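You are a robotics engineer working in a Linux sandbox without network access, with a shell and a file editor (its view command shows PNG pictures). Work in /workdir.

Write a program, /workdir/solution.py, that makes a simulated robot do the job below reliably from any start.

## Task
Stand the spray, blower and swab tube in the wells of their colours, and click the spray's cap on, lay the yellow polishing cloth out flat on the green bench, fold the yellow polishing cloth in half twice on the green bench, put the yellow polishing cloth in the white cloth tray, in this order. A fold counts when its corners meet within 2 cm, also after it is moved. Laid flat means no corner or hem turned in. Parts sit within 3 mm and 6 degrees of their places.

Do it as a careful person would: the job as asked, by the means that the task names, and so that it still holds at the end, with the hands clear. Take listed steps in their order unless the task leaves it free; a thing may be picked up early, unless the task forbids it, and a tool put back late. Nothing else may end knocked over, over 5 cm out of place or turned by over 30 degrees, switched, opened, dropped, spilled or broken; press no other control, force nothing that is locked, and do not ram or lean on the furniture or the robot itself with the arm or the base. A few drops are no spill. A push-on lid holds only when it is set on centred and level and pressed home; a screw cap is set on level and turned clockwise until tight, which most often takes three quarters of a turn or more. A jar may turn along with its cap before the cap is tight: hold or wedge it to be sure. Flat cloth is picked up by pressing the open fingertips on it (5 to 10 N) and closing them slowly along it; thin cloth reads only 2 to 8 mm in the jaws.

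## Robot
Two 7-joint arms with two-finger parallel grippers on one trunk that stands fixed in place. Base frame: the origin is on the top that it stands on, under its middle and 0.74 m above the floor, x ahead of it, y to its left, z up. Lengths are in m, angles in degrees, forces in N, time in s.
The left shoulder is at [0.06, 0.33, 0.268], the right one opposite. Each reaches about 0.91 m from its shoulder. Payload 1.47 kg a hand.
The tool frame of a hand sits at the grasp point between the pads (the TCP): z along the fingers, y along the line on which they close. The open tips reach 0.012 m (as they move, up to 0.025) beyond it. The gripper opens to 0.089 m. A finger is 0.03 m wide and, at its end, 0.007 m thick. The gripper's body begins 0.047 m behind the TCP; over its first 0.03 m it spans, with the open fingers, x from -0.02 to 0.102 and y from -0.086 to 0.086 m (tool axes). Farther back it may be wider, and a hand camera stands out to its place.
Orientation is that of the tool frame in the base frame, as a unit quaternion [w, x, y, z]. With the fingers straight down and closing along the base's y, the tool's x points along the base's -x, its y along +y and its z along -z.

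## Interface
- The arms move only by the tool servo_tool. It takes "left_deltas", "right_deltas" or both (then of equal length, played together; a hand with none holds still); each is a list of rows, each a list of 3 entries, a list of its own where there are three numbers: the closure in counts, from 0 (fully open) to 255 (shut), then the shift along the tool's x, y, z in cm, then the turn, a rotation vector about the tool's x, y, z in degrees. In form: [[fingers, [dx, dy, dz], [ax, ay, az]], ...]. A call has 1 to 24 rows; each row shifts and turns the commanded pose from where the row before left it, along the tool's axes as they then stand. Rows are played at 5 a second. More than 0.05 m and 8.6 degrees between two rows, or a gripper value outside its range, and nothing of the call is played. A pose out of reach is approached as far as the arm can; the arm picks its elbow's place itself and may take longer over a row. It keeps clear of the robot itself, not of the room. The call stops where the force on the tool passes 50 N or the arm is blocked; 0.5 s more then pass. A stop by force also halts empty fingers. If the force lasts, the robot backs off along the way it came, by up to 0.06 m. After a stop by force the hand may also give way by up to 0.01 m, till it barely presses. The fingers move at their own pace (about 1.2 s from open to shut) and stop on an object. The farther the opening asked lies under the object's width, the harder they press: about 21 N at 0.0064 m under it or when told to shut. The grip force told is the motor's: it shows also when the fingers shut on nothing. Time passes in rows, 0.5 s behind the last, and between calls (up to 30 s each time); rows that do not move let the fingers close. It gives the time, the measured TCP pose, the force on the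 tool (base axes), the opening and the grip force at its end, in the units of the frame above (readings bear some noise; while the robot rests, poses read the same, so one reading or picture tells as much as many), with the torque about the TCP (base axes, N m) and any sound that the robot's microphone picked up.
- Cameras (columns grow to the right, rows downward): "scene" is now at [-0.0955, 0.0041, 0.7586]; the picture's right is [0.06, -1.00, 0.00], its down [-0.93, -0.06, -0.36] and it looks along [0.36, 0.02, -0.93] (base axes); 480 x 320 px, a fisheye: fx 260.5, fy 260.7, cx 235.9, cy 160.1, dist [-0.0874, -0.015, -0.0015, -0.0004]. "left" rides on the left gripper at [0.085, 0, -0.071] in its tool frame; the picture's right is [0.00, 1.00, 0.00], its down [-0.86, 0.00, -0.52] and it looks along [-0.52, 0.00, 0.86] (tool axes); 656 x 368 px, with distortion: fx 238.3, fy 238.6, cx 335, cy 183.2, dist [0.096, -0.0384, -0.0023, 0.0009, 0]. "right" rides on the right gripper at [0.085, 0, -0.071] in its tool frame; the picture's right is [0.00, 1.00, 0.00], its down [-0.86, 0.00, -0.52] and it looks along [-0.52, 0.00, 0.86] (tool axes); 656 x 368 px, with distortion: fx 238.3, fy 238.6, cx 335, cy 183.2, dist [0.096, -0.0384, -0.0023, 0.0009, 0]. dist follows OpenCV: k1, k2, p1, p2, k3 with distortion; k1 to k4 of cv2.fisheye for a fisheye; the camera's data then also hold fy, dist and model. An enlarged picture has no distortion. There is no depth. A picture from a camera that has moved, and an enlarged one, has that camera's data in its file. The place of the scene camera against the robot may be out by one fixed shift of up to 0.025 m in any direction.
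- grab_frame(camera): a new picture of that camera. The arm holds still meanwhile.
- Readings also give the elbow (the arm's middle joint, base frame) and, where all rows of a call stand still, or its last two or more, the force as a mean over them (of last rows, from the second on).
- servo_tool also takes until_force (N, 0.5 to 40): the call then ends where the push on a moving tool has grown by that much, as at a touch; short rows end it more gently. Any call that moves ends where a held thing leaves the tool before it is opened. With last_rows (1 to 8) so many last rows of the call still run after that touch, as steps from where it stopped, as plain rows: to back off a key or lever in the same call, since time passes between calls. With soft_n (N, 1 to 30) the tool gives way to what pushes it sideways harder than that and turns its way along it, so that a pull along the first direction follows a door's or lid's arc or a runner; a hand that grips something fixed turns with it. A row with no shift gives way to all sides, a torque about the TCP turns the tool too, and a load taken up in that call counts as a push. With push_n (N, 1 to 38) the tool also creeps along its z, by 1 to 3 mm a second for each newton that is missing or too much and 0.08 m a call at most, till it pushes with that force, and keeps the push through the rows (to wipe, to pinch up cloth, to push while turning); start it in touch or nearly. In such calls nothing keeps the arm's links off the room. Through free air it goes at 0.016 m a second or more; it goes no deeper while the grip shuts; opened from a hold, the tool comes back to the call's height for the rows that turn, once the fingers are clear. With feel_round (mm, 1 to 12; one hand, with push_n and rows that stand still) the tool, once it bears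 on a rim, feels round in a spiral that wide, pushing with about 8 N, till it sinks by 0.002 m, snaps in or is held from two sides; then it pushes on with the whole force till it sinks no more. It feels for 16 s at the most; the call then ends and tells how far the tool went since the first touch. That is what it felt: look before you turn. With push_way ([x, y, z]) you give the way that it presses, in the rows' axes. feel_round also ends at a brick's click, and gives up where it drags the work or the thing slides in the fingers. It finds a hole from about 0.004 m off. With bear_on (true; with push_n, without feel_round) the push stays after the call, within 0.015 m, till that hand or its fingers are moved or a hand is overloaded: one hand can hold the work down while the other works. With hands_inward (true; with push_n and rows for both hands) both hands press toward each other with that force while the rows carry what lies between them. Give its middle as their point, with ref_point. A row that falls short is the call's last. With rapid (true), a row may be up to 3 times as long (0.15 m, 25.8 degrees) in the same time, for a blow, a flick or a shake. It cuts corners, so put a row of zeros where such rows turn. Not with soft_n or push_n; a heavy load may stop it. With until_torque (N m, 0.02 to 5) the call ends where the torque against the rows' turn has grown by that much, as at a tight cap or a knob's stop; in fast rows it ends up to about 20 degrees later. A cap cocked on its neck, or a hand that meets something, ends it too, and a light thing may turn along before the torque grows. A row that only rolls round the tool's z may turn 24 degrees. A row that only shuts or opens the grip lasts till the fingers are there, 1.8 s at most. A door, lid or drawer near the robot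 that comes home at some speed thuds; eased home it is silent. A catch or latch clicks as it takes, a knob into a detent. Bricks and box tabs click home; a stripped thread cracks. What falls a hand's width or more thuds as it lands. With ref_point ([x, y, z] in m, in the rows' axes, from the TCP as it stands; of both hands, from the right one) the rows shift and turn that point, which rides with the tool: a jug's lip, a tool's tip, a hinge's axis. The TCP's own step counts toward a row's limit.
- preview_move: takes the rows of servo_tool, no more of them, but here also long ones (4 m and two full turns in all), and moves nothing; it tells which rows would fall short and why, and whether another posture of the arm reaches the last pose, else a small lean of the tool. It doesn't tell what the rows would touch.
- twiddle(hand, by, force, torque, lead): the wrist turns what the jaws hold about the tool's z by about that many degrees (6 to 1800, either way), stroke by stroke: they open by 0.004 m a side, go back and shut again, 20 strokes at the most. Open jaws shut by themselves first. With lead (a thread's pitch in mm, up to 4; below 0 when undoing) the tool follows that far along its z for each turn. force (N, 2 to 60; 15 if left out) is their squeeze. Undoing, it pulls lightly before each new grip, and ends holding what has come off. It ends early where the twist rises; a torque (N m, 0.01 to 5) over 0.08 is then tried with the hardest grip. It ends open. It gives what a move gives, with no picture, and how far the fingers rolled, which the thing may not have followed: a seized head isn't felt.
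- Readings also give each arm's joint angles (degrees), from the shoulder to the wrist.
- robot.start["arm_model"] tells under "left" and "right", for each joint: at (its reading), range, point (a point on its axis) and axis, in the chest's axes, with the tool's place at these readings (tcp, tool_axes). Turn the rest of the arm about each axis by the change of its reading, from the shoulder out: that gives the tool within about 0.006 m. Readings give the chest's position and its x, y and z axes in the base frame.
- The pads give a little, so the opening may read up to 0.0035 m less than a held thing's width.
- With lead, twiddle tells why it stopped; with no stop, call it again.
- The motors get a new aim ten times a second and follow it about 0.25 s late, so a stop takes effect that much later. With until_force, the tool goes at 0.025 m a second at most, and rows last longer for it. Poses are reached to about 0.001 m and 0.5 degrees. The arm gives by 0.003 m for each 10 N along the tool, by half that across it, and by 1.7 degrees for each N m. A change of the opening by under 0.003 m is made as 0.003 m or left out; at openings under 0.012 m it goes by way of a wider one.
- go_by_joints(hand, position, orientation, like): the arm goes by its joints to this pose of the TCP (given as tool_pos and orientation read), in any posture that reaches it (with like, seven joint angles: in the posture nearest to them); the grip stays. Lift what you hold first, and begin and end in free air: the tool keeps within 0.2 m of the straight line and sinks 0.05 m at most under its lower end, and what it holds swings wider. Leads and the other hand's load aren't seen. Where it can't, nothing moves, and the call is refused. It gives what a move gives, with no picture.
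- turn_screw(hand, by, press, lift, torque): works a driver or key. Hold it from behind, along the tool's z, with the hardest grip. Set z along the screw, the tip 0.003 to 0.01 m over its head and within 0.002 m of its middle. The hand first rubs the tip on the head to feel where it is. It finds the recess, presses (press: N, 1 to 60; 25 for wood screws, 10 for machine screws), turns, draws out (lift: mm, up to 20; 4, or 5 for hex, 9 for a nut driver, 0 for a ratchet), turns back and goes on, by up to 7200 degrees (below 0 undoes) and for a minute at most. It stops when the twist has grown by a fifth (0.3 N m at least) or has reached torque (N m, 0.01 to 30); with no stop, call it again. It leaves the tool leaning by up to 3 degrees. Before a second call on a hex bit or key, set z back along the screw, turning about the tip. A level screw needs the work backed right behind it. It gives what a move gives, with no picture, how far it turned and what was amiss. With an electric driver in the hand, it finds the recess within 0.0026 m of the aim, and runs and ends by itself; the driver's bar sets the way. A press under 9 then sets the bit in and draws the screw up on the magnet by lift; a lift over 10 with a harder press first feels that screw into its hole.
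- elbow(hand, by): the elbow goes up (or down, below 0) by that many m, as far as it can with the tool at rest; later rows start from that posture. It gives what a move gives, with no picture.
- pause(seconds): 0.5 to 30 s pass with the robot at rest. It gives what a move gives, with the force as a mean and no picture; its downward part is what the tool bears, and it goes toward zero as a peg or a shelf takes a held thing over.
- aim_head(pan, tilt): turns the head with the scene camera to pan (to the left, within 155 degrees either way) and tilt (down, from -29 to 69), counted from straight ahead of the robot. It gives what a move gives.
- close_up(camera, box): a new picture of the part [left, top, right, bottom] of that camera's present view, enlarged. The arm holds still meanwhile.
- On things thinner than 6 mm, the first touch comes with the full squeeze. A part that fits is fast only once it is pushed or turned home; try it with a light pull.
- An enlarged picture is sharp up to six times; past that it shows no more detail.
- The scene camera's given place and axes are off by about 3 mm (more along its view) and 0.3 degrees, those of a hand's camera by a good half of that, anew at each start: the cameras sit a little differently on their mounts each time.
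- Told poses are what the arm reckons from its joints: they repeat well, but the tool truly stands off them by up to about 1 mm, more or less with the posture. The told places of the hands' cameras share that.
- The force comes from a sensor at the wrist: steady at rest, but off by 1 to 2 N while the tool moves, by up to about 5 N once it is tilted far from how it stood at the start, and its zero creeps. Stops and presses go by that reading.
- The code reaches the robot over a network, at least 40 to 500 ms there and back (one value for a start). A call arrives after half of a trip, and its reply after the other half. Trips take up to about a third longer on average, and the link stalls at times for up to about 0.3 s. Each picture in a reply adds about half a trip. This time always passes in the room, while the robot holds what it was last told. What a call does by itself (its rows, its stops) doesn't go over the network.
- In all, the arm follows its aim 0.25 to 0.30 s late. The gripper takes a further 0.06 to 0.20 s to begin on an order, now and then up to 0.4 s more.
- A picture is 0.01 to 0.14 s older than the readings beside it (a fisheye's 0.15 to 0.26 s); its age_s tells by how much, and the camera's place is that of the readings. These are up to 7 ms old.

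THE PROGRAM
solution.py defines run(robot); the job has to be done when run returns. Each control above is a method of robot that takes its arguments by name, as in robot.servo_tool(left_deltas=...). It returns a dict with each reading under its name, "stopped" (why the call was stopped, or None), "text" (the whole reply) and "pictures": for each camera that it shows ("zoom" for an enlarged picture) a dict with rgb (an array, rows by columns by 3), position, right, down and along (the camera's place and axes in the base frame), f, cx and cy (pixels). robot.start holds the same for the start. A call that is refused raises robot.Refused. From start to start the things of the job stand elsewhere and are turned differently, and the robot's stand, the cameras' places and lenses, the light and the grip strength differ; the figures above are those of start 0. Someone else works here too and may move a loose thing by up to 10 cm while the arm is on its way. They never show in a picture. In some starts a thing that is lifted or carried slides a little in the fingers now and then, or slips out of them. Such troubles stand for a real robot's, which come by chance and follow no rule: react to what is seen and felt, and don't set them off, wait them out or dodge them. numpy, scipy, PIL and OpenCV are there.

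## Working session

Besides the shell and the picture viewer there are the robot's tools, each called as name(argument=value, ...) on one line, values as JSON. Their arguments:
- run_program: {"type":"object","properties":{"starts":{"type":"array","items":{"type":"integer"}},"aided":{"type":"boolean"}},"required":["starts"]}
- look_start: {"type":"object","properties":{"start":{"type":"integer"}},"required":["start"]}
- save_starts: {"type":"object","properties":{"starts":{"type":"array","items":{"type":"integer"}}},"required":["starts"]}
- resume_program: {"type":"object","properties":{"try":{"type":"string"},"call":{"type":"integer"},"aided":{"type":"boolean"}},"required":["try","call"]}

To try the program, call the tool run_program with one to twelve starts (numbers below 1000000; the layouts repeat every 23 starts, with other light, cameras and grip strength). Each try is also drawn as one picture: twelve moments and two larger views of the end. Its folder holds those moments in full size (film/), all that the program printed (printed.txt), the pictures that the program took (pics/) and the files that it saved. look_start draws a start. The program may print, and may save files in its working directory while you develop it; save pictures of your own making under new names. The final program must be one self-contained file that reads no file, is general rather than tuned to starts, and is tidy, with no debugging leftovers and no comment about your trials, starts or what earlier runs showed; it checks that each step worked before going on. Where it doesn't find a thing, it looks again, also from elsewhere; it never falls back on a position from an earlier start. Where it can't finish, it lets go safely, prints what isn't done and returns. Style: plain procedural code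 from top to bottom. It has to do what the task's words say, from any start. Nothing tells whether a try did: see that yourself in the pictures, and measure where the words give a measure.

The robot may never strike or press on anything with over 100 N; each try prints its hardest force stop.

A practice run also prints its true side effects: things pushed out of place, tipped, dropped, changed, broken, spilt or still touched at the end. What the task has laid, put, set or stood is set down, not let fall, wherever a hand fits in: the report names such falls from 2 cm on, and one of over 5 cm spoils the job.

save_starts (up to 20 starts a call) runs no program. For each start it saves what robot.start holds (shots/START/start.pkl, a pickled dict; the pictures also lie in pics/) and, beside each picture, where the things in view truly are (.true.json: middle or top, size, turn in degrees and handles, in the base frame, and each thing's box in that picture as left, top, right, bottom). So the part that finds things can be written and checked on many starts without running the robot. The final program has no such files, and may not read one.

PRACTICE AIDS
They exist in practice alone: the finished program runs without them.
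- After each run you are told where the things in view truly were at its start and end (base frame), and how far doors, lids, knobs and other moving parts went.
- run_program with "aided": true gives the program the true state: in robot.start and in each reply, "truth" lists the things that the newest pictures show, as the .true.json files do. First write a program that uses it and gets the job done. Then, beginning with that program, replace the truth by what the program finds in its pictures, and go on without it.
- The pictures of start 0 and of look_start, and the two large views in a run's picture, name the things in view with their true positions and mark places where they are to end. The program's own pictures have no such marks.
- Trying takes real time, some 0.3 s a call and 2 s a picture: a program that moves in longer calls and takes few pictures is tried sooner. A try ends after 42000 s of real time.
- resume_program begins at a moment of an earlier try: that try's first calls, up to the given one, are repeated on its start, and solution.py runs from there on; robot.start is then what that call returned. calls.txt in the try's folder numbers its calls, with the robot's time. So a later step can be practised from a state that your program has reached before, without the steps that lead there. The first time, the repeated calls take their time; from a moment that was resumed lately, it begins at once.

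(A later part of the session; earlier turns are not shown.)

```bash
cd /workdir && cat src/e_cloth.py
```

```text
# ---------------------------------------------------------------- seeing the cloth

CLOTH = (0.29, 0.37)   # its short and its long side
THICKNESS = 0.001
CELL = 0.002           # the spacing of the points of its outline


def free_area():
    """The limits (near, far, right, left) of the bench's clear part, beside the tray and the rack."""
    top = cv2.morphologyEx(np.uint8(state["bench"]), cv2.MORPH_OPEN, np.ones((7, 7)))
    grid = bench_grid(0.005)
    beside = max(tray_parts(*state["tray"])[0][1][:, 1].max(), *(well[1] + 0.035 for well in state["wells"].values()))
    return 0.13, grid[top.sum(1) > 20, 0, 0].max(), beside, grid[0, top.sum(0) > 20, 1].max()


def cloth_outline(picture, z=0.003):
    """Evenly spaced points around the cloth, counterclockwise, or None."""
    grid = bench_grid(CELL)
    _, far, _, left = free_area()
    yellow = sample(picture["colour"]["yellow"], project(picture, grid + z * UP)) > 0.45
    yellow &= (grid[..., 0] < far + 0.05) & (grid[..., 1] < left + 0.01) & (grid[..., 1] > state["tray"][1] - 0.2)
    borders, _ = cv2.findContours(cv2.morphologyEx(np.uint8(yellow), cv2.MORPH_OPEN, np.ones((3, 3))),
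                                  cv2.RETR_EXTERNAL, cv2.CHAIN_APPROX_NONE)
    border = max(borders, key=cv2.contourArea, default=None)
    if border is None or cv2.contourArea(border) * CELL**2 < 0.006:
        return None
    points = ndimage.gaussian_filter1d(grid[border[:, 0, 1], border[:, 0, 0]], 1, axis=0, mode="wrap")
    points = points if area_of(points) > 0 else points[::-1]
    way = np.cumsum(norm(points - np.roll(points, 1, 0)))
    return np.transpose([np.interp(np.arange(0, way[-1], CELL), way, values, period=way[-1]) for values in points.T])


def area_of(points):
    return np.cross(points, np.roll(points, -1, 0))[:, 2].sum() / 2


def share_open(points):
    return area_of(points) / np.prod(CLOTH)


def look_at_cloth(*first):
    """The cloth's outline as seen from above; first are lookouts to try before the usual ones."""
    for hand, pose in first + (("left", (vec(0.48, 0.16, 0.42), downward(0, 5))),
                               ("right", (vec(0.40, -0.12, 0.40), downward(60, 15))),
                               ("left", (vec(0.42, 0.10, 0.30), downward(-30, -15)))):
        points = cloth_outline(look_from(hand, pose))
        if points is not None:
            sharper = cloth_outline(close_up(hand, points, 20))
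            return points if sharper is None else sharper
    raise Trouble("the cloth was not found")


def corner_near(picture, guess, u, v, z=0.003):
    """The corner within 4 cm of a guess whose hems run off along u and v, or None."""
    steps = np.arange(-0.04, 0.1, 0.001)
    grid = at_height(guess, z) + steps[:, None, None] * u + steps[:, None] * v
    yellow, bench = (sample(picture["colour"][name], project(picture, grid)) for name in ("yellow", "bench"))
    bench = np.maximum(bench, grid[..., 0] > free_area()[1])
    borders = [np.maximum(np.gradient(yellow, axis=axis), 0) * ndimage.maximum_filter(bench, 11) for axis in (0, 1)]
    runs = [np.cumsum(ndimage.gaussian_filter1d(border, 2, axis), 1 - axis) for axis, border in enumerate(borders)]
    hems = np.array([runs[0][:80, 50:130] - runs[0][:80, 5:85], runs[1][50:130, :80] - runs[1][5:85, :80]])
    best = np.unravel_index(np.argmax(np.sqrt(np.maximum(hems, 0)).sum(0)), (80, 80))
    return at_height(grid[best], 0) if hems[:, best[0], best[1]].min() > 1.2 else None


def line_through(points):
    """The middle and the direction of a run of points, and how far they stray from that line."""
    middle = points.mean(0)
    way = np.linalg.svd(points - middle, full_matrices=False)[2][0]
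    return middle, way * np.sign(way @ (points[-1] - points[0])), np.std((points - middle) @ cross(UP, way))


def find_tips(points):
    """The jutting spots of an outline, each with the ways of its two edges and how much it is like a true corner."""
    ahead, behind = np.roll(points, -8, 0) - points, points - np.roll(points, 8, 0)
    bend = np.degrees(np.arctan2(np.cross(behind, ahead)[:, 2], (behind * ahead).sum(1)))
    tips = []
    for index in np.flatnonzero((bend > 35) & (bend == ndimage.maximum_filter1d(bend, 19, mode="wrap"))):
        (_, onward, stray_a), (_, back, stray_b) = (
            line_through(points.take(index + way * np.arange(3, 19), 0, mode="wrap")) for way in (1, -1))
        angle = angle_about(UP, onward, back) % 360
        worth = (ramp(-abs(angle - 88), -50, -12) * (0.4 + 0.6 * ramp(bend[index], 45, 75))
                 * (0.5 + 0.5 * ramp(-max(stray_a, stray_b), -0.002, -0.0006)))
        tips.append(dict(index=index, point=points[index], onward=onward, back=back, angle=angle, worth=worth))
    return tips


def fit_rectangle(points):
    """The corners of the four-sided figure whose sides follow the outline best, counterclockwise."""
    corners = np.c_[cv2.boxPoints(cv2.minAreaRect(np.float32(points[:, :2]))), np.zeros(4)]
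    corners = corners if area_of(corners) > 0 else corners[::-1]
    sides = []
    for a, b in zip(corners, np.roll(corners, -1, 0)):
        along, depth = (points - a) @ (b - a) / norm(b - a) ** 2, (points - a) @ cross(UP, unit(b - a))
        edge = points[(np.abs(along - 0.5) < 0.42) & (depth < 0.045)]
        if len(edge) < 10:
            return corners
        sides.append(line_through(edge[np.argsort(edge @ (b - a))]))
    return np.array([a + u * cross(b - a, v)[2] / cross(u, v)[2]
                     for (a, u, _), (b, v, _) in zip(sides[-1:] + sides, sides)])


def shape_of(points):
    """The corners of the outline's rectangle, its sides' lengths, and how far the outline strays from it."""
    corners = fit_rectangle(points)
    polygon = np.float32(corners[:, :2])
    stray = max(abs(cv2.pointPolygonTest(polygon, point[:2].tolist(), True)) for point in points)
    missing = max(norm(points - corner).min() for corner in corners)
    return corners, norm(np.roll(corners, -1, 0) - corners), max(stray, missing)


def unevenness(points, sides=CLOTH):
    """How far an outline is from a rectangle with these sides."""
    _, found, stray = shape_of(points)
    return max(stray, np.abs(np.sort(found) - np.repeat(sides, 2)).max())


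def hems_of(corners):
    """The sides of a rectangle, each as a pair of tips."""
    tips = [dict(point=corners[k], onward=unit(corners[k - 3] - corners[k]), back=unit(corners[k - 1] - corners[k]))
            for k in range(4)]
    return list(zip(tips, tips[1:] + tips))


# ---------------------------------------------------------------- holding the cloth

PINCH = 0.036          # the opening with which flat cloth is pinched
OFF_HEM = 0.044        # how far inside a hem the inner finger stands then, so that the outer one bears on the hem
OFF_TIP = 0.037        # how far from a corner a hem is pinched to spread the cloth
OFF_CORNER = 0.025     # and to fold it
LOWER_LAG = 0.21       # how far the lower hem trails the hands when half of the cloth has been laid


def tips_of(hand):
    return pose_of(hand)[0] + FINGER_REACH * pose_of(hand)[1][:, 2]


def tips_at(point, axes):
    """The pose in which the shut fingertips are over a point, their lowest edge at its height."""
    return point - FINGER_REACH * axes[:, 2] + (0.015 * abs(axes[2, 0]) + 0.007 * abs(axes[2, 1])) * UP, axes


def pinned(tip, axes, width, toward):
    """The pose in which one fingertip is at a point, and the other lies width away on the side of toward."""
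    return tip - finger_reach(width) * axes[:, 2] + width / 2 * np.sign(axes[:, 1] @ toward) * axes[:, 1], axes


def leaning(hand, tips, yaw):
    """The pose with the fingertips at a point, the fingers as nearly straight down as the arm's reach allows."""
    out = at_height(tips - shoulder(hand), 0)
    reach = np.clip(norm(out), 0.235 + 0.42 * tips[2], 0.07 + np.sqrt(0.615**2 - tips[2] ** 2))
    lean = np.degrees(np.arcsin(np.clip((reach - norm(out)) / 0.247, -0.9, 0.9)))
    return tips_at(tips, turn(cross(UP, unit(out)), lean) @ downward(yaw))


def aloft(hand, pose):
    return leaning(hand, at_height(pose[0], TRAVEL_Z - 0.02), yaw_of(pose[1][:, 0]))


def arm_spheres(hand, pose):
    easy = posture(hand, pose)
    links = [link_spheres(shoulder(hand), easy[1]), link_spheres(easy[1], easy[2])] if easy else []
    return np.vstack([hand_spheres(pose, PINCH), *links])


def gap_between_arms(poses):
    a, b = (arm_spheres(hand, poses[hand]) for hand in HANDS)
    return (norm(a[:, None, :3] - b[:, :3]) - a[:, None, 3] - b[:, 3]).min()


def is_clear(waypoints):
    """Whether the hands can go through waypoints in easy postures, clear of each other and of the bench's things."""
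    posts, alone = bench_posts(), len(waypoints[0]) == 1
    for hand in waypoints[0]:
        if clearance(hand, [point[hand] for point in waypoints], PINCH, posts, alone=alone) < 0.004:
            return False
    return alone or all(gap_between_arms({hand: between(a[hand], b[hand], share) for hand in HANDS}) > 0.025
                        for a, b in zip(waypoints, waypoints[1:]) for share in (0.25, 0.5, 0.75, 1))


def poses_at(grips, middle, yaw, half):
    """The poses of hands that hold the cloth on a line; grips tells each hand's end of it and its own turn from it."""
    return {hand: leaning(hand, middle + end * half * heading(yaw), yaw + own) for hand, (end, own) in grips.items()}


def through(grips, stations):
    """Waypoints through stations (middle, yaw, half), close enough together to follow their curve."""
    waypoints = []
    for a, b in zip(stations, stations[1:]):
        swept = wrap(b[1] - a[1])
        count = 1 + int(max(norm(b[0] - a[0]) / 0.07, abs(swept) / 15))
        waypoints += [poses_at(grips, a[0] + share * (b[0] - a[0]), a[1] + share * swept, a[2] + share * (b[2] - a[2]))
                      for share in np.arange(count) / count]
    return waypoints + [poses_at(grips, *stations[-1])]


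def landing(hem, way):
    """The points through which the fingertips bring a held hem down on a point, facing the yaw way."""
    profile = ((0.03, 0.04), (-0.005, 0.022), (-0.004, 0.013), (0, 0.005))
    return [hem - (OFF_HEM + behind) * heading(way) + z * UP for behind, z in profile]


def laying(grips, half, way, length, hem):
    """The waypoints that draw hanging cloth along the yaw way till its held hem lies at a point, or None.

    Its lower edge is first swept flat over the bench, lest it roll under."""
    near, _, right, _ = free_area()
    hang = length - OFF_HEM
    for run_up in (0.1, 0.07, 0.04, 0.01, -0.02):
        profile = ((run_up + 0.04, hang + 0.022), (run_up + 0.02, hang + 0.005), (0.2 * run_up - 0.03, hang - 0.04))
        points = [hem - (length + behind) * heading(way) + z * UP for behind, z in profile] + landing(hem, way)
        waypoints = through(grips, [(point, way + 90, half) for point in points])
        if points[0][0] > near + 0.02 and points[0][1] > right + half and is_clear(waypoints):
            return waypoints
    return None


def lower_hem():
    """The middle of the place for the lower hem: along x, up to the far edge, where the left hand can get under it."""
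    _, far, right, _ = free_area()
    return vec(far - 0.018 - CLOTH[1] / 2, max(right + 0.08, far - 0.555), 0)


def laying_half(grips, half, way, back):
    """The waypoints that sweep the lower half of the hanging cloth onto the bench, underside up, and then turn back
    over it through the points back; or None."""
    hang = CLOTH[0] - OFF_HEM
    profile = ((-0.08, hang + 0.02), (0.075, hang - 0.03), (LOWER_LAG, 0.09))
    points = [lower_hem() - ahead * heading(way) + z * UP for ahead, z in profile] + back
    waypoints = through(grips, [(point, way + 90, half) for point in points])
    return waypoints if is_clear(waypoints) else None


def descent(poses):
    """The waypoints in which the hands come down to these poses from travel height, one after the other."""
    return [{hand: pose if k < down else aloft(hand, pose) for k, (hand, pose) in enumerate(poses.items())}
            for down in range(len(poses) + 1)]


def lifting(grips, middle, yaw, half, hung, way):
    """The waypoints that lift a held edge to the point hung, turned to face along the yaw way."""
    return through(grips, [(at_height(middle, 0.3 * hung[2]), yaw, half),
                           (at_height(middle, min(hung[2], 0.24)), yaw, half), (hung, way + 90, half)])


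def plan_hold(spots, way, hung, lay, halves=()):
    """How hands can pinch their spots, hang the cloth at the point hung and lay it down facing the yaw way, or None.

    A spot is (point, way of the held edge, end of that edge); lay(grips, half, way) plans the laying."""
    (first, edge, _), (last, _, _) = (pick(spots.values(), key=lambda spot: spot[2]) for pick in (min, max))
    middle, yaw, half = (first + last) / 2, yaw_of(last - first if len(spots) == 2 else edge), norm(last - first) / 2
    for turns in itertools.product((0, 180), repeat=len(spots)):
        grips = {hand: (spots[hand][2], own) for hand, own in zip(spots, turns)}
        poses = {hand: pinned(point + 0.003 * UP, downward(yaw_of(edge) + grips[hand][1]), PINCH, cross(edge, UP))
                 for hand, (point, edge, _) in spots.items()}
        lift = lifting(grips, middle, yaw, half, hung, way)
        if is_clear(descent(poses) + lift) and all(lay(grips, max(half, wide), way) for wide in halves or [half]):
            return dict(spots=spots, poses=poses, grips=grips, lift=lift, hung=hung, half=half, way=way, lay=lay)
    return None


def first_plan(plans):
    plan = next(filter(None, plans), None)
    if plan is None:
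        raise Trouble("there is no room to take the cloth")
    return plan


def has_cloth(hands):
    return all(reading(hand, "width") > THICKNESS for hand in hands)


def hover_over(poses):
    """Brings the hands to travel height over these poses."""
    for count, hand in enumerate(sorted(poses)):
        (swing if count else send_alone)(hand, aloft(hand, poses[hand]))


def touch_down(hand, pose):
    """Brings the shut fingertips down to a pose."""
    hover_over({hand: pose})
    state["opening"][hand] = 0
    move({hand: shifted(pose, 0.03 * UP)})
    glide({hand: pose}, step=0.007)


def pinch(hand, point, out, yaw, width=PINCH):
    """Pins the cloth at a point with one finger, and sweeps the other up to it from the side of out.

    Returns whether it has taken cloth."""
    def pose(opening, z):
        return pinned(at_height(point, z), downward(yaw), opening, out)
    state["opening"][hand] = width
    move({hand: pose(width, 0.04)}, step=0.03)
    set_opening([hand], width)
    glide({hand: pose(width, 0.012)}, {hand: pose(width, 0.003)}, step=0.007)
    play({hand: [pose_of(hand)] * 4}, push_n=7, bear_on=True)
    z, openings = pose_of(hand)[0][2] - pose(width, 0)[0][2], np.r_[np.linspace(width, 0.012, 9), [0] * 4]
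    play({hand: [pose(opening, z) for opening in openings]}, openings, push_n=7)
    if reading(hand, "width") > 1.8 * THICKNESS:
        return True
    let_go([hand], out)
    return False


def draw(waypoints, step=0.025):
    """Carries the cloth through waypoints, and makes sure that the hands still have it."""
    raise_elbows(waypoints[0])
    move(*waypoints, step=step)
    if not has_cloth(waypoints[0]):
        raise Trouble("the cloth slipped from the fingers")


def higher(hands, z):
    return {hand: shifted(pose_of(hand), z * UP) for hand in hands}


def nearer(poses, distance):
    """The hands' poses, each shifted toward the other by this distance, or by less where the arms would meet."""
    if len(poses) == 1:
        return poses
    across = unit(at_height(poses["right"][0] - poses["left"][0], 0))
    distance = min(distance, gap_between_arms(poses) / 2 - 0.007)
    return {hand: shifted(pose, SIDE[hand] * distance * across) for hand, pose in poses.items()}


def let_go(hands, way, opening=PINCH + 0.003):
    """Draws the leading fingers away; where the hands are level and low, pressed down to smooth the pinch out.

    Then lifts the hands a little, nearer together lest the cloth cling to them."""
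    widths = np.r_[[0] * 3, np.linspace(0.012, opening, 9), [opening] * 2]
    for hand in hands:
        tips, axes = tips_of(hand), pose_of(hand)[1]
        press = dict(push_n=5) if tips[2] < 0.01 and abs(axes[2, 1]) < 0.02 else {}
        play({hand: [shifted(pinned(tips, axes, width, way), (not press) * width * abs(axes[2, 1]) * UP)
                     for width in widths]}, widths, **press)
    glide(higher(hands, 0.005), nearer(higher(hands, 0.035), 0.012), step=0.01)


def lift_off(hands):
    """Takes the empty hands up to travel height, and feels whether the cloth still ties them together."""
    for _ in range(3):
        set_opening(hands, 0.05)
        raise_elbows(hands)
        glide(nearer({hand: aloft(hand, pose_of(hand)) for hand in hands}, 0.015))
        if len(hands) == 1 or not glide(nearer(higher(hands, 0), -0.045), step=0.01, until_force=5):
            return
        glide(nearer(higher(hands, -0.12), 0.045), step=0.02)
    raise Trouble("the cloth clings to the fingers")


def set_down(hands):
    """Takes empty hands out of the way, lowers whatever cloth the others still hold to the bench, and lets go."""
    near, far, right, left = free_area()
    holding = [hand for hand in hands if has_cloth([hand]) and state["opening"][hand] == 0]
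    empty = [hand for hand in hands if hand not in holding]
    if empty:
        set_opening(empty, PINCH)
    for hand in empty:
        park(hand)
    if holding:
        middle = np.mean([tips_of(hand) for hand in holding], 0)
        shift = np.clip(middle, (near + 0.2, right + 0.12 * len(holding), 0.012), (far - 0.15, left - 0.2, 0.012))
        shift = (shift - middle) * (1 if middle[2] > 0.05 else UP)
        poses = {hand: leaning(hand, tips_of(hand) + shift, yaw_of(pose_of(hand)[1][:, 0])) for hand in holding}
        glide(nearer(poses, 0.01), step=0.03)
        let_go(holding, np.zeros(3))
        lift_off(holding)


def stretch(grips, middle, yaw, half):
    """Draws the hands apart till the cloth between them is taut. Returns half their distance."""
    apart = [poses_at(grips, middle, yaw, wider) for wider in np.linspace(half, 0.235, 8)]
    if not glide(*apart, step=0.01, until_force=2.5):
        raise Trouble("the cloth slipped from the fingers")
    return norm(tips_of("left") - tips_of("right")) / 2


# ---------------------------------------------------------------- spreading the cloth

def corner_pinch(tip, end, inset=OFF_TIP):
    """Where to pinch a tip at the first (-1) or the last (1) end of a hem, and that hem's counterclockwise way."""
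    hem = tip["onward"] if end < 0 else -tip["back"]
    return tip["point"] - end * inset * hem + OFF_HEM * cross(UP, hem), hem, end


def rank_pairs(points, released):
    """Pairs of tips in counterclockwise order, with first those most likely to be the two ends of one hem."""
    ranked = []
    for a, b in itertools.permutations(find_tips(points), 2):
        chord = b["point"] - a["point"]
        edge = points.take(range(a["index"], b["index"] + len(points) * (b["index"] < a["index"])), 0, mode="wrap")
        if norm(chord) > 0.23 and len(edge) < 0.56 * len(points):
            straight = ramp(-np.abs((edge - a["point"]) @ cross(UP, unit(chord))).max(), -0.06, -0.015)
            side = max(ramp(-abs(norm(chord) - length + 0.008), -0.05, -0.015) for length in CLOTH)
            again = sum(any(norm(tip["point"] - spot) < 0.09 for spot in released) for tip in (a, b))
            ranked.append((a["worth"] + b["worth"] + side * (0.4 + 0.6 * straight) + 2 * min(norm(chord), 0.42)
                           - (0, 0.2, 0.9 if share_open(points) > 0.65 else np.inf)[again], a, b))
    ranked.sort(key=lambda pair: -pair[0])
    return [(a, b) for worth, a, b in ranked if worth > max(1.3, ranked[0][0] - 0.7)]


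def spreading(grips, half, way):
    """The waypoints that lay the whole cloth down along the yaw way, or None."""
    _, far, right, left = free_area()
    width = 2 * (half + OFF_TIP)
    length = np.interp(width, (0.1, 0.3, 0.35, 0.4, 0.46), (0.43, CLOTH[1], CLOTH[0], CLOTH[0], 0.24))
    middle = vec(far - 0.03 - (max(width, 0.32) if way % 180 else length) / 2, (right + left) / 2 - 0.01, 0)
    return laying(grips, half, way, length, middle + length / 2 * heading(way))


def spread_plans(points, released, afresh):
    """Ways to take the cloth, the best first: by two tips, else by one, which draws it out for the next round.

    With afresh, cloth that is still doubled is taken by one tip. It is always laid down with the outer fingers
    leading, so that its hem is not left turned in."""
    _, _, right, left = free_area()
    hung = vec(0.4, (right + left) / 2 - 0.04, 0.34)
    pairs = [] if afresh and share_open(points) < 0.65 else rank_pairs(points, released)
    for a, b in pairs + (hems_of(fit_rectangle(points)) if share_open(points) > 0.8 else []):
        options = [({"right": corner_pinch(a, -1), "left": corner_pinch(b, 1)}, 0),
                   ({"left": corner_pinch(a, -1), "right": corner_pinch(b, 1)}, 180)]
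        for spots, way in options[::1 if a["point"][1] < b["point"][1] else -1]:
            yield plan_hold(spots, way, hung, spreading, [side / 2 - OFF_TIP for side in CLOTH])
    tips = sorted(find_tips(points), key=lambda tip: -tip["worth"] - 4 * norm(tip["point"] - points.mean(0)))
    for (hand, way), tip, end in itertools.product((("left", 90), ("right", 0), ("right", -90)), tips, (-1, 1)):
        yield plan_hold({hand: corner_pinch(tip, end)}, way, hung + 0.1 * UP, spreading)


def long_hem_plans(points, inset, lay):
    """Ways to take the flat cloth by both ends of a long hem, and to hang it over the place for the lower hem."""
    hems = sorted(hems_of(fit_rectangle(points)), key=lambda hem: -norm(hem[0]["point"] - hem[1]["point"]))[:2]
    hems.sort(key=lambda hem: -hem[0]["onward"] @ [1, -1, 0])
    for (a, b), (first, last) in itertools.product(hems, (HANDS, HANDS[::-1])):
        spots = {first: corner_pinch(a, -1, inset), last: corner_pinch(b, 1, inset)}
        yield plan_hold(spots, -90, lower_hem() + [0, -0.05, CLOTH[0]], lay)


def turning_over(grips, half, way):
    """The waypoints that lay the lower half underside up and leave its hem bare, to be taken next; or None."""
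    return laying_half(grips, half, way, landing(lower_hem() - 0.1 * heading(way), way))


def hang_and_lay(plan):
    """Carries out a plan to take the cloth up and lay it down. Returns where the hands let it go."""
    grips, way, half = plan["grips"], plan["way"], plan["half"]
    hover_over(plan["poses"])
    for hand, (point, hem, _) in plan["spots"].items():
        out, yaw = cross(hem, UP), yaw_of(hem) + grips[hand][1]
        if not (pinch(hand, point, out, yaw) or pinch(hand, point + 0.008 * out, out, yaw, PINCH + 0.006)):
            raise Trouble("the fingers missed the cloth")
    draw(plan["lift"])
    half = half and stretch(grips, plan["hung"], way + 90, half)
    draw(first_plan(plan["lay"](grips, half + more, way) for more in (0, 0.002, 0.004)))
    released = [at_height(tips_of(hand), 0) for hand in grips]
    let_go(grips, heading(way))
    lift_off(grips)
    return released


def shortfall(corner):
    """How far the cloth falls short of a corner, seen from straight above: from aside, a curl would hide it."""
    asides = (0, 50, -50, 100, -100, 150, -150)
    for off, hand, tilt, aside in itertools.product((0.001, 0.04, 0.08, 0.2), HANDS, (10, 30), asides):
        axes = downward(yaw_of(corner - shoulder(hand)) + aside, tilt)
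        above = corner + 0.34 * UP - axes @ state["mount"]["right"]["position"]
        pose = unfolded(hand, (above, axes))
        if norm(pose[0] - above) < off and clearance(hand, [pose], OPEN, bench_posts()) > 0.01:
            look_from(hand, pose)
            points = cloth_outline(close_up(hand, corner + np.c_[0.1 * CIRCLE, 0 * CIRCLE[:, 0]]))
            if points is not None:
                return norm(points - corner).min()
    raise Trouble("a corner of the cloth could not be seen")


def stroke_out(tip, short):
    """Pins the cloth inside a dog-ear with one finger, and strokes the dog-ear open with the other."""
    out, depth = -unit(tip["onward"] + tip["back"]), min(2 * short + 0.018, 0.07)
    for hand, own in itertools.product(HANDS, (90, -90)):
        pose = tips_at(tip["point"] - depth * out + 0.004 * UP, downward(yaw_of(out) + own))
        if is_clear([{hand: shifted(pose, depth * out)}, {hand: pose}, {hand: aloft(hand, pose)}]):
            touch_down(hand, pose)
            let_go([hand], out, depth + 0.004)
            return


def smooth_corner(tip, limit):
    """Strokes a corner out if it is turned in. Returns whether it lies flat now."""
    for _ in range(2):
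        short = shortfall(tip["point"])
        if short < limit:
            return True
        stroke_out(tip, short)
    return shortfall(tip["point"]) < limit


def spread_cloth(next_plans):
    """Lays the cloth out flat, and turns it over where something stays turned under.

    Returns the first of next_plans(outline), the ways to take it up from there."""
    released, near_misses = [], 0
    for count in range(20):
        points, turn_over = look_at_cloth(), False
        if unevenness(points) < 0.03:
            leeway = 0.001 * min(near_misses, 4)
            smooth = all([smooth_corner(tip, 0.009 + leeway / 2) for tip, _ in hems_of(fit_rectangle(points))])
            points = look_at_cloth()
            if smooth and unevenness(points) < 0.012 + leeway and any(next_plans(points)):
                return first_plan(next_plans(points))
            near_misses += 1
            turn_over = not smooth or near_misses % 4 == 0
        plan = first_plan(itertools.chain(long_hem_plans(points, OFF_TIP, turning_over) if turn_over else [],
                                          spread_plans(points, released, afresh=count % 7 == 6)))
        try:
            released = hang_and_lay(plan)
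        except Trouble:
            released = [point for point, _, _ in plan["spots"].values()]
            set_down(plan["grips"])
    raise Trouble("the cloth could not be laid out flat")
```

```bash
cd /workdir && cat src/f_fold.py; cat dev/e47.py; cat dev/build.sh; cat dev/hooks.py; cat dev/clothlog.py
```

```text
# ---------------------------------------------------------------- the first fold

def take_corner(hand, spot, own):
    """Looks at a corner of the flat cloth from close by, and scoops up its hem beside it."""
    point, hem, end = spot
    out = cross(hem, UP)
    for _ in range(3):
        move({hand: leaning(hand, at_height(point, 0.09), yaw_of(hem) + own)})
        guess = point + end * OFF_CORNER * hem + OFF_HEM * out
        corner = corner_near(photograph(hand), guess, -end * hem, -out)
        if corner is None or norm(at_height(corner - guess, 0)) > 0.025:
            raise Trouble("the cloth's corner is not where it was")
        if pinch(hand, point + at_height(corner - guess, 0), out, yaw_of(hem) + own):
            return
    raise Trouble("the fingers missed the cloth")


def laying_over(grips, half, middle, yaw):
    """The waypoints that bring the held hem down on the lower hem, which runs through middle along yaw."""
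    points = [middle - 0.1 * heading(yaw - 90) + 0.075 * UP] + landing(middle + 0.002 * heading(yaw - 90), yaw - 90)
    return through(grips, [(point, yaw, half) for point in points])


def turning_back(grips, half, way):
    """The waypoints that lay the lower half and stop where its corners are in sight, or None."""
    back = [lower_hem() - ahead * heading(way) + z * UP for ahead, z in ((0.15, 0.087), (0.1, 0.075))]
    return laying_half(grips, half, way, back) if is_clear(laying_over(grips, half, lower_hem(), way + 90)) else None


def fold_plans(points):
    return long_hem_plans(points, OFF_CORNER, turning_back)


def fold_lengthwise(plan):
    """Hangs the flat cloth by a long hem, lays its lower half on the bench, and lays the upper half back over that."""
    grips, way = plan["grips"], plan["way"]
    hover_over(plan["poses"])
    for hand, (_, own) in grips.items():
        take_corner(hand, plan["spots"][hand], own)
    first, last = (tips_of(hand) for hand in grips)
    half = max(norm(last - first) / 2 - 0.001, CLOTH[1] / 2 - OFF_CORNER - 0.004)
    draw(lifting(grips, (first + last) / 2, yaw_of(last - first), half, plan["hung"], way))
    draw(first_plan([turning_back(grips, half, way)]))
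    along = heading(way + 90)
    first, last = (corner_near(photograph(hand), lower_hem() + end * (half + OFF_CORNER) * along, -end * along,
                               -heading(way), 0.002) for hand, (end, _) in grips.items())
    if first is None or last is None or abs(norm(last - first) - CLOTH[1]) > 0.025:
        raise Trouble("the cloth's lower half did not lie flat")
    draw(laying_over(grips, half, (first + last) / 2, yaw_of(last - first)), step=0.015)
    let_go(grips, heading(yaw_of(last - first) - 90))
    lift_off(grips)


# ---------------------------------------------------------------- the second fold

OVERHANG = 0.019       # how far the strip is slid over the bench's edge, to be taken by its faces
OFF_SIDE = 0.07        # how far from its open corner the strip's end is taken
IN_JAWS = 0.011        # and how far from that end


def insist(is_neat):
    """Gives up a fold that is not neat, unless this is the last attempt."""
    doubt = "the cloth's corners may not meet"
    if not is_neat and state["attempts"]:
        raise Trouble(doubt)
    if not is_neat and doubt not in state["doubts"]:
        state["doubts"].append(doubt)


def check_outline(points, layers):
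    insist(unevenness(points, (CLOTH[0] / 2 + 0.002, 2.05 * CLOTH[1] / layers)) < 0.018)


def look_at_folded(layers):
    """The corners of the folded cloth, counterclockwise from the near open one. Makes sure that its outline is neat."""
    points = look_at_cloth(("left", (lower_hem() + [0.12, 0.07, 0.3], downward(0, 10))))
    check_outline(points, layers)
    corners = fit_rectangle(points)
    return np.roll(corners, -np.argmin(corners @ [1, 1, 0]), 0) * [1, 1, 0]


def border_inside(corners, index, depth):
    """The strongest step in brightness deeper than this inside a corner, as the border of a short top layer makes."""
    corner = corners[index] + 0.003 * UP
    way = unit(unit(corners[index - 1] - corner) + unit(corners[index - 3] - corner))
    picture = close_up("left", corner + 0.015 * way + np.c_[0.035 * CIRCLE, 0 * CIRCLE[:, 0]], 2)
    light = cv2.GaussianBlur(np.log(picture["rgb"][..., :2].sum(2, dtype=np.float32) + 1), (0, 0), picture["f"] / 650)
    middles, steps = corner + np.arange(depth, 0.04, 0.0005)[:, None, None] * way, []
    for aside in range(-45, 46, 15):
        across = turn(UP, aside) @ way
        lines = middles + np.linspace(-0.007, 0.007, 21)[:, None] * cross(UP, across)
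        outer, inner = (sample(light, project(picture, lines + s * 0.0008 * across)).mean(1) for s in (-1, 1))
        steps.append((inner - outer).max())
    return max(steps)


def check_fold(layers):
    """Makes sure that the top layer reaches the corners under it. Returns the folded cloth's corners."""
    corners = look_at_folded(layers)
    for index in (0, 1) if layers == 2 else (1,):
        insist(border_inside(corners, index, 0.016 if layers == 2 else 0.026) < 0.035)
    return corners


def bench_edge(picture, y):
    """Where the bench's far edge is in x, as a picture shows it on both sides of y."""
    x, across = np.meshgrid(free_area()[1] + np.arange(-0.03, 0.03, 0.0005), y + np.linspace(-0.2, 0.2, 41))
    bench = sample(picture["colour"]["bench"], project(picture, np.stack([x, across, 0 * x], -1)))
    clear = (bench[:, :20].min(1) > 0.5) & (bench[:, -20:].max(1) < 0.5)
    if clear.sum() < 3:
        raise Trouble("the bench's edge was not found")
    return x[0, 0] + 0.0005 * np.median((bench[clear] > 0.3).sum(1))


def slide(corners, distance, inside):
    """Slides the folded cloth along its first crease, by a fingertip that far inside it."""
    along = unit(corners[2] - corners[3])
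    spot = (corners[2] - (0.025 + max(distance, 0.02)) * along if distance > 0 else corners[3] + 0.07 * along)
    pose = tips_at(spot - inside * cross(UP, along) + 0.004 * UP, downward(yaw_of(along) - 90))
    touch_down("left", pose)
    play({"left": [shifted(pose, share * distance * along) for share in np.r_[0, 0, np.linspace(0, 1, 11)]]}, push_n=3)
    glide({"left": shifted(pose_of("left"), 0.04 * UP)}, step=0.02)


def end_pose(tip, along, lean, width=0):
    """The pose in which the left hand leans out along the strip, with its far fingertip at a point."""
    return pinned(tip, turn(cross(UP, along), lean) @ downward(yaw_of(along) - 90), width, -along)


def end_route(origin, along, stations):
    """Waypoints for a held end through stations (ahead of origin, height, lean), leaning less where reach is short."""
    return [{"left": first_plan(pose for pose in (end_pose(origin + ahead * along + z * UP, along, less)
                                                  for less in range(lean, -60, -3))
                                if all(posture("left", shifted(pose, more * along)) for more in (0, 0.01)))}
            for ahead, z, lean in stations]


def far_end(corners):
    """Where the folded cloth's far end is to be taken, the cloth's way along, and how far it overhangs the edge."""
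    along = unit(corners[1] - corners[0] + corners[2] - corners[3])
    end = corners[1] + OFF_SIDE * unit(corners[2] - corners[1])
    return end, along, (end[0] - state["edge"]) / along[0]


def left_at_edge(corners):
    """Whether cloth still lies at the bench's edge, now that the end has been lifted."""
    x, y = np.meshgrid(state["edge"] + np.arange(-0.01, 0.025, 0.002), np.linspace(corners[1][1], corners[2][1], 40))
    picture = photograph("left")
    return (sample(picture["colour"]["yellow"], project(picture, np.stack([x, y, 0 * x], -1))) > 0.45).mean() > 0.12


def clamp_end(corners, layers, bite):
    """Raises a finger under the overhanging end, shuts the other on it and lifts. Returns whether all layers came."""
    end, along, _ = far_end(corners)
    spot = end - bite * along

    def path(lean):
        deep = 0.007 - 0.086 * np.sin(np.radians(lean))
        return [{"left": end_pose(spot + out * along + z * UP, along, lean, 0.086)}
                for out, z in ((0.031, 0.03), (0.031, deep), (0.002, deep), (0, -0.008), (0, 0.002))]
    lean = first_plan(lean for lean in (25, 22, 19, 16) if all(posture("left", way["left"]) for way in path(lean)))
    hover_over(path(lean)[0])
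    state["opening"]["left"] = 0.086
    move(path(lean)[0])
    move(path(lean)[1], step=0.012)
    move(*path(lean)[2:], step=0.005)
    widths = np.r_[np.linspace(0.086, 0.036, 5), np.linspace(0.032, 0.012, 6), [0] * 4]
    heights = np.interp(widths, (0.012, 0.034, 0.086), (0.009, 0.004, 0.002))
    play({"left": [end_pose(spot + z * UP, along, lean, width) for z, width in zip(heights, widths)]}, widths)
    if -0.7 < reading("left", "width") / THICKNESS - layers < 3.5:
        move(*end_route(spot, along, ((-0.01, 0.035, 20), (-0.045, 0.07, 15))), step=0.02)
        if not left_at_edge(corners):
            return True
        move(*end_route(spot, along, ((-0.01, 0.035, 20), (0, 0.006, 25))), step=0.015)
    let_go(["left"], along)
    return False


def take_end(corners, layers):
    """Slides the folded cloth over the bench's edge and takes all layers of that end.

    An end that hangs over too far, or that the fingers missed, is first drawn back to straighten it. After a miss
    it is taken deeper, since some layers may end short. Returns the cloth's corners and how deep it is held."""
    state["edge"], misses = bench_edge(photograph("left"), corners[1][1]), 0
    for _ in range(14):
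        overhang, deeper = far_end(corners)[2], misses % 3 > 0
        short = OVERHANG + 0.003 * deeper - overhang
        if 0.004 > short > -0.005:
            bite = min(IN_JAWS + 0.006 * deeper, overhang - 0.004)
            if clamp_end(corners, layers, bite):
                return corners, bite
            misses += 1
        slide(corners, short + 0.001 if short >= 0.004 else -0.035, 0.012 if layers == 2 else CLOTH[0] / 4)
        corners = look_at_folded(layers)
    raise Trouble("the folded cloth's end could not be taken")


def fold_crosswise(corners):
    """Hangs the strip by its far end, draws the other end up over the bench's edge, and lays the held end on that.

    So all four corners come to lie by the edge, where the packet can be taken by them."""
    corners, bite = take_end(corners, 2)
    origin, along, hang = vec(state["edge"], far_end(corners)[0][1], 0), heading(0), CLOTH[1] - bite - 0.003
    lag = hang - 0.005
    draw(end_route(origin, along, (
        (-0.06, 0.11, 10), (-0.15, 0.28, 0), (-0.15, hang + 0.03, 0), (0.04, hang + 0.025, 0), (0.04, hang - 0.04, 0),
        (-0.03, hang - 0.055, 0), (-0.15, 0.22, -10), (0.07 - lag, 0.09, -15), (0.02 - lag, 0.05, -15),
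        (-lag, 0.05, -15), (0.04 - lag, 0.075, -10), (-0.22, 0.088, 0), (-0.12, 0.075, 12), (-0.07, 0.055, 20))))
    corner = corner_near(photograph("left"), origin + [-0.007, -OFF_SIDE, 0], -along, cross(UP, along))
    if corner is None or norm(corner - origin - [-0.007, -OFF_SIDE, 0]) > 0.036:
        raise Trouble("the strip's lower half did not lie well")
    goal = corner + [-bite - 0.006, OFF_SIDE, 0]
    draw(end_route(goal, along, ((-0.014, 0.04, 22), (0.002, 0.024, 25), (0, 0.008, 25))), step=0.015)
    let_go(["left"], along)


# ---------------------------------------------------------------- stowing the cloth

def look_at_tray():
    """Finds the tray anew. Returns the outline of the cloth, where that is in view."""
    x, y, _ = state["tray"]
    picture = look_from("right", (vec(x + 0.07, y, 0.26), downward(0, 5)))
    tray = find_tray(picture)
    state["tray"] = state["tray"] if tray is None else tray
    return cloth_outline(picture, TRAY_FLOOR + 0.004)


def stow_cloth(corners):
    """Takes the packet by the end where its corners are, so that they stay together, and lays it in the tray."""
    corners, bite = take_end(corners, 4)
    end, along, _ = far_end(corners)
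    start = end - bite * along
    hang = ((start - corners) @ along).max()
    x, y, yaw = state["tray"]
    way = heading(wrap(2 * yaw) / 2)
    goal = vec(x, y, TRAY_FLOOR) + turn(UP, yaw_of(way) - yaw_of(along)) @ (start - corners.mean(0) - 0.01 * along)
    draw(end_route(start, along, ((-0.06, 0.14, 0), (-0.12, hang + 0.05, 0)))
         + end_route(goal, way, ((-hang, hang + 0.05, 0), (-hang, hang + 0.005, 0), (0.05 - hang, hang - 0.03, 0),
                                 (-0.04, 0.08, 10), (-0.003, 0.035, 20), (0, 0.007, 25))), step=0.02)
    let_go(["left"], way, 0.022)


def check_stowed():
    """Makes sure that the packet lies in the tray, and is still neat."""
    points = look_at_tray()
    x, y, yaw = state["tray"]
    if points is None or np.any(np.abs((points - [x, y, 0]) @ turn(UP, yaw))[:, :2] > TRAY_HALF[:2]):
        raise Trouble("the cloth does not lie in the tray")
    check_outline(points, 4)
def do_cloth(): pass
trace('search_for','set_cap_on','is_home','lower_to')
after('look_again',lambda r,n:log('look_again',r,short(state['things'][n]),true_place(n)))
_choose=choose_transfer
def choose_transfer(name):
    r=_choose(name); log('believed',name,short(state['things'][name]),'true',true_place(name),'plan',short(r)); return r
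_fit=fit
def fit(*a):
    r=_fit(*a); n=sys._getframe(1).f_code.co_name
    if n in('is_home','line_up'): log('  fit',n,round(r[0],2),(r[1]*1000).round(1))
    return r
FORCE=[]
_lu=line_up
def line_up(hand,name,goal):
    r=_lu(hand,name,goal)
    if name in FORCE:
        FORCE.remove(name); w=state['opening'][hand]; set_opening([hand],reading(hand,'width')+.006); set_opening([hand],w); log('FORCED DROP',reading(hand,'width'))
    return r
_run=run
def run(robot):
    note_truth(robot.start)
    if abs(true_place('swab tube')[0][0]-.465)<.003: FORCE.extend(THINGS)
    _run(robot)
cd /workdir; cat src/*.py dev/devlib.py "$@" > solution.py; python3 -m py_compile solution.py
def K():
    TRUTH.pop('yellow polishing cloth',None); command('grab_frame',camera='scene'); c=cloth_truth()
    return np.array(c['own_corners']) if c else np.zeros((4,3))
def mm(v): return (np.asarray(v)*1000).round().astype(int).tolist()
def gaps(tag):
    k=K(); log(tag,mm(k),'gaps',mm(norm(k-np.roll(k,-1,0))),mm(norm(k[:2]-k[2:])),'tips',[mm(tips_of(h)) for h in HANDS if tips_of(h)[2]<.06]); return k
def after(name,f):
    g=globals()[name]
    def w(*a,**k):
        r=g(*a,**k); f(r,*a); return r
    globals()[name]=w
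def before(name,f):
    g=globals()[name]
    def w(*a,**k):
        f(*a); return g(*a,**k)
    globals()[name]=w
PHASE=['items']
def phase(n): return lambda *a:(PHASE.__setitem__(0,n),log('==',n))
def _cn(r,pic,guess,*a):
    c=cloth_truth()
    if c and r is not None:
        k=np.array(c['own_corners']); i=np.argsort(norm(k-r))[:2]; log('corner',mm((r-guess)[:2]),'truth-found',[mm(k[j]-r) for j in i if norm(k[j]-r)<.04])
    else: log('corner',r,guess)
after('corner_near',_cn)
after('pinch',lambda r,h,*a:log('pinch',h,reading(h,'width')))
after('stretch',lambda r,*a:log('stretch',round(2*(r+OFF_TIP)+.015,3)))
after('clamp_end',lambda r,*a:(log('clamp',r,reading('left','width')),gaps('clamped')))
after('slide',lambda r,c,d,i:gaps(f'slid {mm(d)}'))
def _shape(p,*a):
    if p is None or (not a and PHASE[0]!='spread' and PHASE[0]!='stow'): return
    r=shape_of(p); c=cloth_truth(); k=np.array(c['own_corners']) if c else r[0]
    log('shape',mm(r[1]),mm(r[2]),'open',c and c['lies_open'],mm(r[0][:,:2]),'miss',mm([norm(p-q).min() for q in r[0]]),'off',mm([norm((k-q)[:,:2]).min() for q in r[0]]))
after('look_at_cloth',_shape); after('look_at_tray',_shape)
def _sf(r,c):
    t=cloth_truth(); k=np.array(t['own_corners']) if t else np.zeros((1,3)); k=k[np.argmin(norm(k-c))]
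    log('short',mm(r),'at',mm(c[:2]),'true',mm(k-c*[1,1,0]))
after('shortfall',_sf); after('border_inside',lambda r,c,i,d:log('border',i,mm(r)))
after('line_up',lambda r,h,n,g:log('line_up',((r[0]-g[0])*1000).round(1)[:2]))
before('stroke_out',lambda t,s:log('STROKE',mm(t['point'][:2]),mm(s)))
before('hang_and_lay',lambda p:p['lay'] is turning_over and log('TURN'))
after('put_home',lambda r,n:log('home',n,true_place(n)))
after('attempt',lambda r,*a:r and log('TROUBLE',r))
import sys; before('set_down',lambda *a:log('set_down',a,sys.exc_info()[1]))
before('spread_cloth',phase('spread')); before('fold_lengthwise',phase('fold1')); before('fold_crosswise',phase('fold2')); before('stow_cloth',phase('stow'))
after('spread_cloth',lambda r:gaps('FLAT')); after('fold_lengthwise',lambda *a:gaps('FOLD1')); after('fold_crosswise',lambda *a:gaps('FOLD2')); after('stow_cloth',lambda *a:gaps('END'))
before('let_go',lambda *a:PHASE[0]=='fold1' and gaps('held'))
trace('transfer')
def watch(x=None):
    x=free_area()[1] if x is None else x
    state['opening']['right']=OPEN; swing('right',(vec(x-.01,-.16,.24),downward(-90,-35))); move({'right':(vec(x,-.07,.075),downward(-90,-48))}); photograph('right')
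def side(name,point=None,r=.035):
    t=tips_of('left') if point is None else point
    snap(name,close_up('right',[t+[a*r,0,b*r*.5+.005] for a in(-1,1) for b in(-1,1)],0))
after('left_at_edge',lambda r,*a:log('left_at_edge',r))

_ce=clamp_end
def clamp_end(*a):
    global let_go
    keep=let_go
    def let_go(*b): log('jaws',reading('left','width')); keep(*b)
    try: return _ce(*a)
    finally: let_go=keep
def resurvey(robot):
    """rebuilds the state in a resumed clean run whose things are all racked"""
    boot(robot); state['done']=list(THINGS)
    for l in lookouts()[:2]:
        p=look_from(*l); state['wells']=state['wells'] or find_wells(p)
        if state['tray'] is None: state['tray']=find_tray(p)
    t=state['tray']; state['wells']={k:vec(t[0]-0.189,t[1]+d,WELL_FLOOR) for k,d in (('green',.095),('red',.034),('blue',-.029))}
    for n in THINGS: state['things'][n]=home_of(n)
    look_from("left", (vec(0.48, 0.16, 0.42), downward(0, 5))); log('free',np.round(free_area(),3),state['mount']['left']['shift'])
WATCH=[False]; _sa=send_alone
def send_alone(h,p):
    if WATCH[0] and h=='left': rise(h); swing(h,p)
    else: _sa(h,p)
import sys
VIEWS=[]; LAST={}
def top_view(p,pts=None,tag=''):
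    x,y=np.mgrid[.65:.05:-.002,.46:-.34:-.002]
    im=np.ascontiguousarray(sample(np.float32(p['rgb']),project(p,np.stack([x,y,0*x+.003],-1))).astype(np.uint8)[...,::-1])
    c=cloth_truth()
    if c:
        for i,k in enumerate(c['own_corners']): cv2.circle(im,UV(k),2,(255,0,0),-1); cv2.putText(im,f"{i}" + (f"^{k[2]*1000:.0f}" if k[2]>0.008 else ''),UV(k),0,.4,(255,0,0),1)
        tag+=f" open {c['lies_open']}"
    if pts is not None:
        for t in find_tips(pts): cv2.putText(im,f"{t['worth']*9.4:.0f}",tuple(np.add(UV(t['point']),(-8,12))),0,.35,(0,0,255),1)
    cv2.putText(im,tag,(2,12),0,.45,(255,255,255),1)
    VIEWS.append(im); save_views()
def UV(q): return (int((.46-q[1])*500),int((.65-q[0])*500))
def save_views():
    v=VIEWS+[0*VIEWS[0]]*(-len(VIEWS)%5)
    cv2.imwrite('views.png',np.vstack([np.hstack(v[i:i+5]) for i in range(0,len(v),5)]))
_outline=cloth_outline
def cloth_outline(p,*a,**k):
    pts=_outline(p,*a,**k)
    if p['f']<300 and PHASE[0]!='stow' or sys._getframe(1).f_code.co_name=='shortfall': return pts
    top_view(p,pts,str(_n[0]))
    LAST.setdefault('shots',[]).append(dict(pic={k:v for k,v in p.items() if k not in('colour','blurred','smooth','light')},truth=cloth_truth(),pts=pts,call=_n[0]))
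    pickle.dump(dict(shots=LAST['shots'],state={k:v for k,v in state.items() if k not in('robot','readings')}),open('out.pkl','wb'))
    return pts
_pinch=pinch
def pinch(h,q,out,*a,**k):
    if VIEWS: cv2.line(VIEWS[-1],UV(q),UV(q+out*.036),(0,0,0) if h=='left' else (255,0,255),2); save_views()
    return _pinch(h,q,out,*a,**k)
def reboot(robot,run):
    boot(robot); o=pickle.load(open(f'/workdir/runs/{run}/out.pkl','rb'))['state']
    for k in ('mount','bench_colour','things','wells','tray','bench','done'): state[k]=o[k]
def snap(name,p): cv2.imwrite(name+'.png',p['rgb'][...,::-1])
def rows(hand,items,**o):
    """items: (width, base-frame shift)"""
    R=pose_of(hand)[1]; state['opening'][hand]=items[-1][0]
    return command('servo_tool',**{hand+'_deltas':[[int(round(255*(1-w/OPEN))),(100*np.asarray(d,float)@R).tolist(),[0,0,0]] for w,d in items]},**o)
def tipcam(hand,name):
    p=pose_of(hand); t=p[0]+p[1][:,2]*0.02; snap(name,close_up(hand,[t+p[1][:,1]*.07,t-p[1][:,1]*.07,t+[0,0,.02]],4))
def peek(hand,point,name,r=0.06):
    point=np.asarray(point,float); snap(name,close_up(hand,[point+[a*r,b*r,0] for a in(-1,1) for b in(-1,1)],2))
def over(hand,point,yaw,z=0.12):
    return leaning(hand,at_height(point,z),yaw)
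def wrench(hand,tag):
    R=pose_of(hand)[1]; log(tag,hand,'z',round(pose_of(hand)[0][2],4),'F',np.round(reading(hand,'wrist_force')@R,1),'T',np.round(reading(hand,'torque')@R,3),'w',reading(hand,'width'),'tilt',np.degrees(R[2,:2]).round(2))
def press(hand,n,force,w=None):
    w=state['opening'][hand] if w is None else w
    return rows(hand,[(w,[0,0,0])]*n,push_n=force,bear_on=True)
def sceneshot(name,pts,r=0.03):
    s=command('grab_frame',camera='scene')['pictures']['scene']
    A=np.array([s['right'],s['down'],s['along']]); q=(np.asarray(pts,float)-s['position'])@A.T
    px=cv2.fisheye.distortPoints((q[:,:2]/q[:,2:])[None],np.array([[s['f'],0,s['cx']],[0,s['fy'],s['cy']],[0,0,1]]),np.array(s['dist'],float))[0]
    m=(px.min(0)+px.max(0))/2; h=max(np.ptp(px[:,0])/3,np.ptp(px[:,1])/2)/2+6; m=np.clip(m,[3*h,2*h],[480-3*h,320-2*h])
    snap(name,command('close_up',camera='scene',box=[int(v) for v in (m[0]-3*h,m[1]-2*h,m[0]+3*h,m[1]+2*h)])['pictures']['zoom'])
def both(hands,widths,force,still=3):
    d={h+'_deltas':[[int(round(255*(1-state['opening'][h]/OPEN))),[0,0,0],[0,0,0]]]*still+[[int(round(255*(1-w/OPEN))),[0,0,0],[0,0,0]] for w in widths] for h in hands}
    for h in hands: state['opening'][h]=widths[-1]
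    return command('servo_tool',**d,push_n=force)
def topshot(name,pts,hand='left'):
    c=np.mean(pts,0); look_from(hand,(vec(min(c[0]+.1,.56),c[1],0.3),downward(0,10)))
    snap(name,close_up(hand,pts,25))
def tip_pose(tips,yaw,tilt=0):
    R=downward(yaw,tilt); return np.asarray(tips,float)-FINGER_REACH*R[:,2]+UP*0.015*abs(np.sin(np.radians(tilt))),R
def shot(n,hands=HANDS):
    k=gaps(n); sceneshot(n,list(k)+[pose_of(h)[0] for h in hands])
def rel(path,ws): return [[int(round(255*(1-w/OPEN))),(100*a[1].T@(b[0]-a[0])).tolist(),Rotation.from_matrix(a[1].T@b[1]).as_rotvec(degrees=True).tolist()] for w,a,b in zip(ws[1:],path,path[1:])]
def send(hand,path,ws,**o):
    state['opening'][hand]=ws[-1]; return command('servo_tool',**{hand+'_deltas':rel(path,ws)},**o)
```

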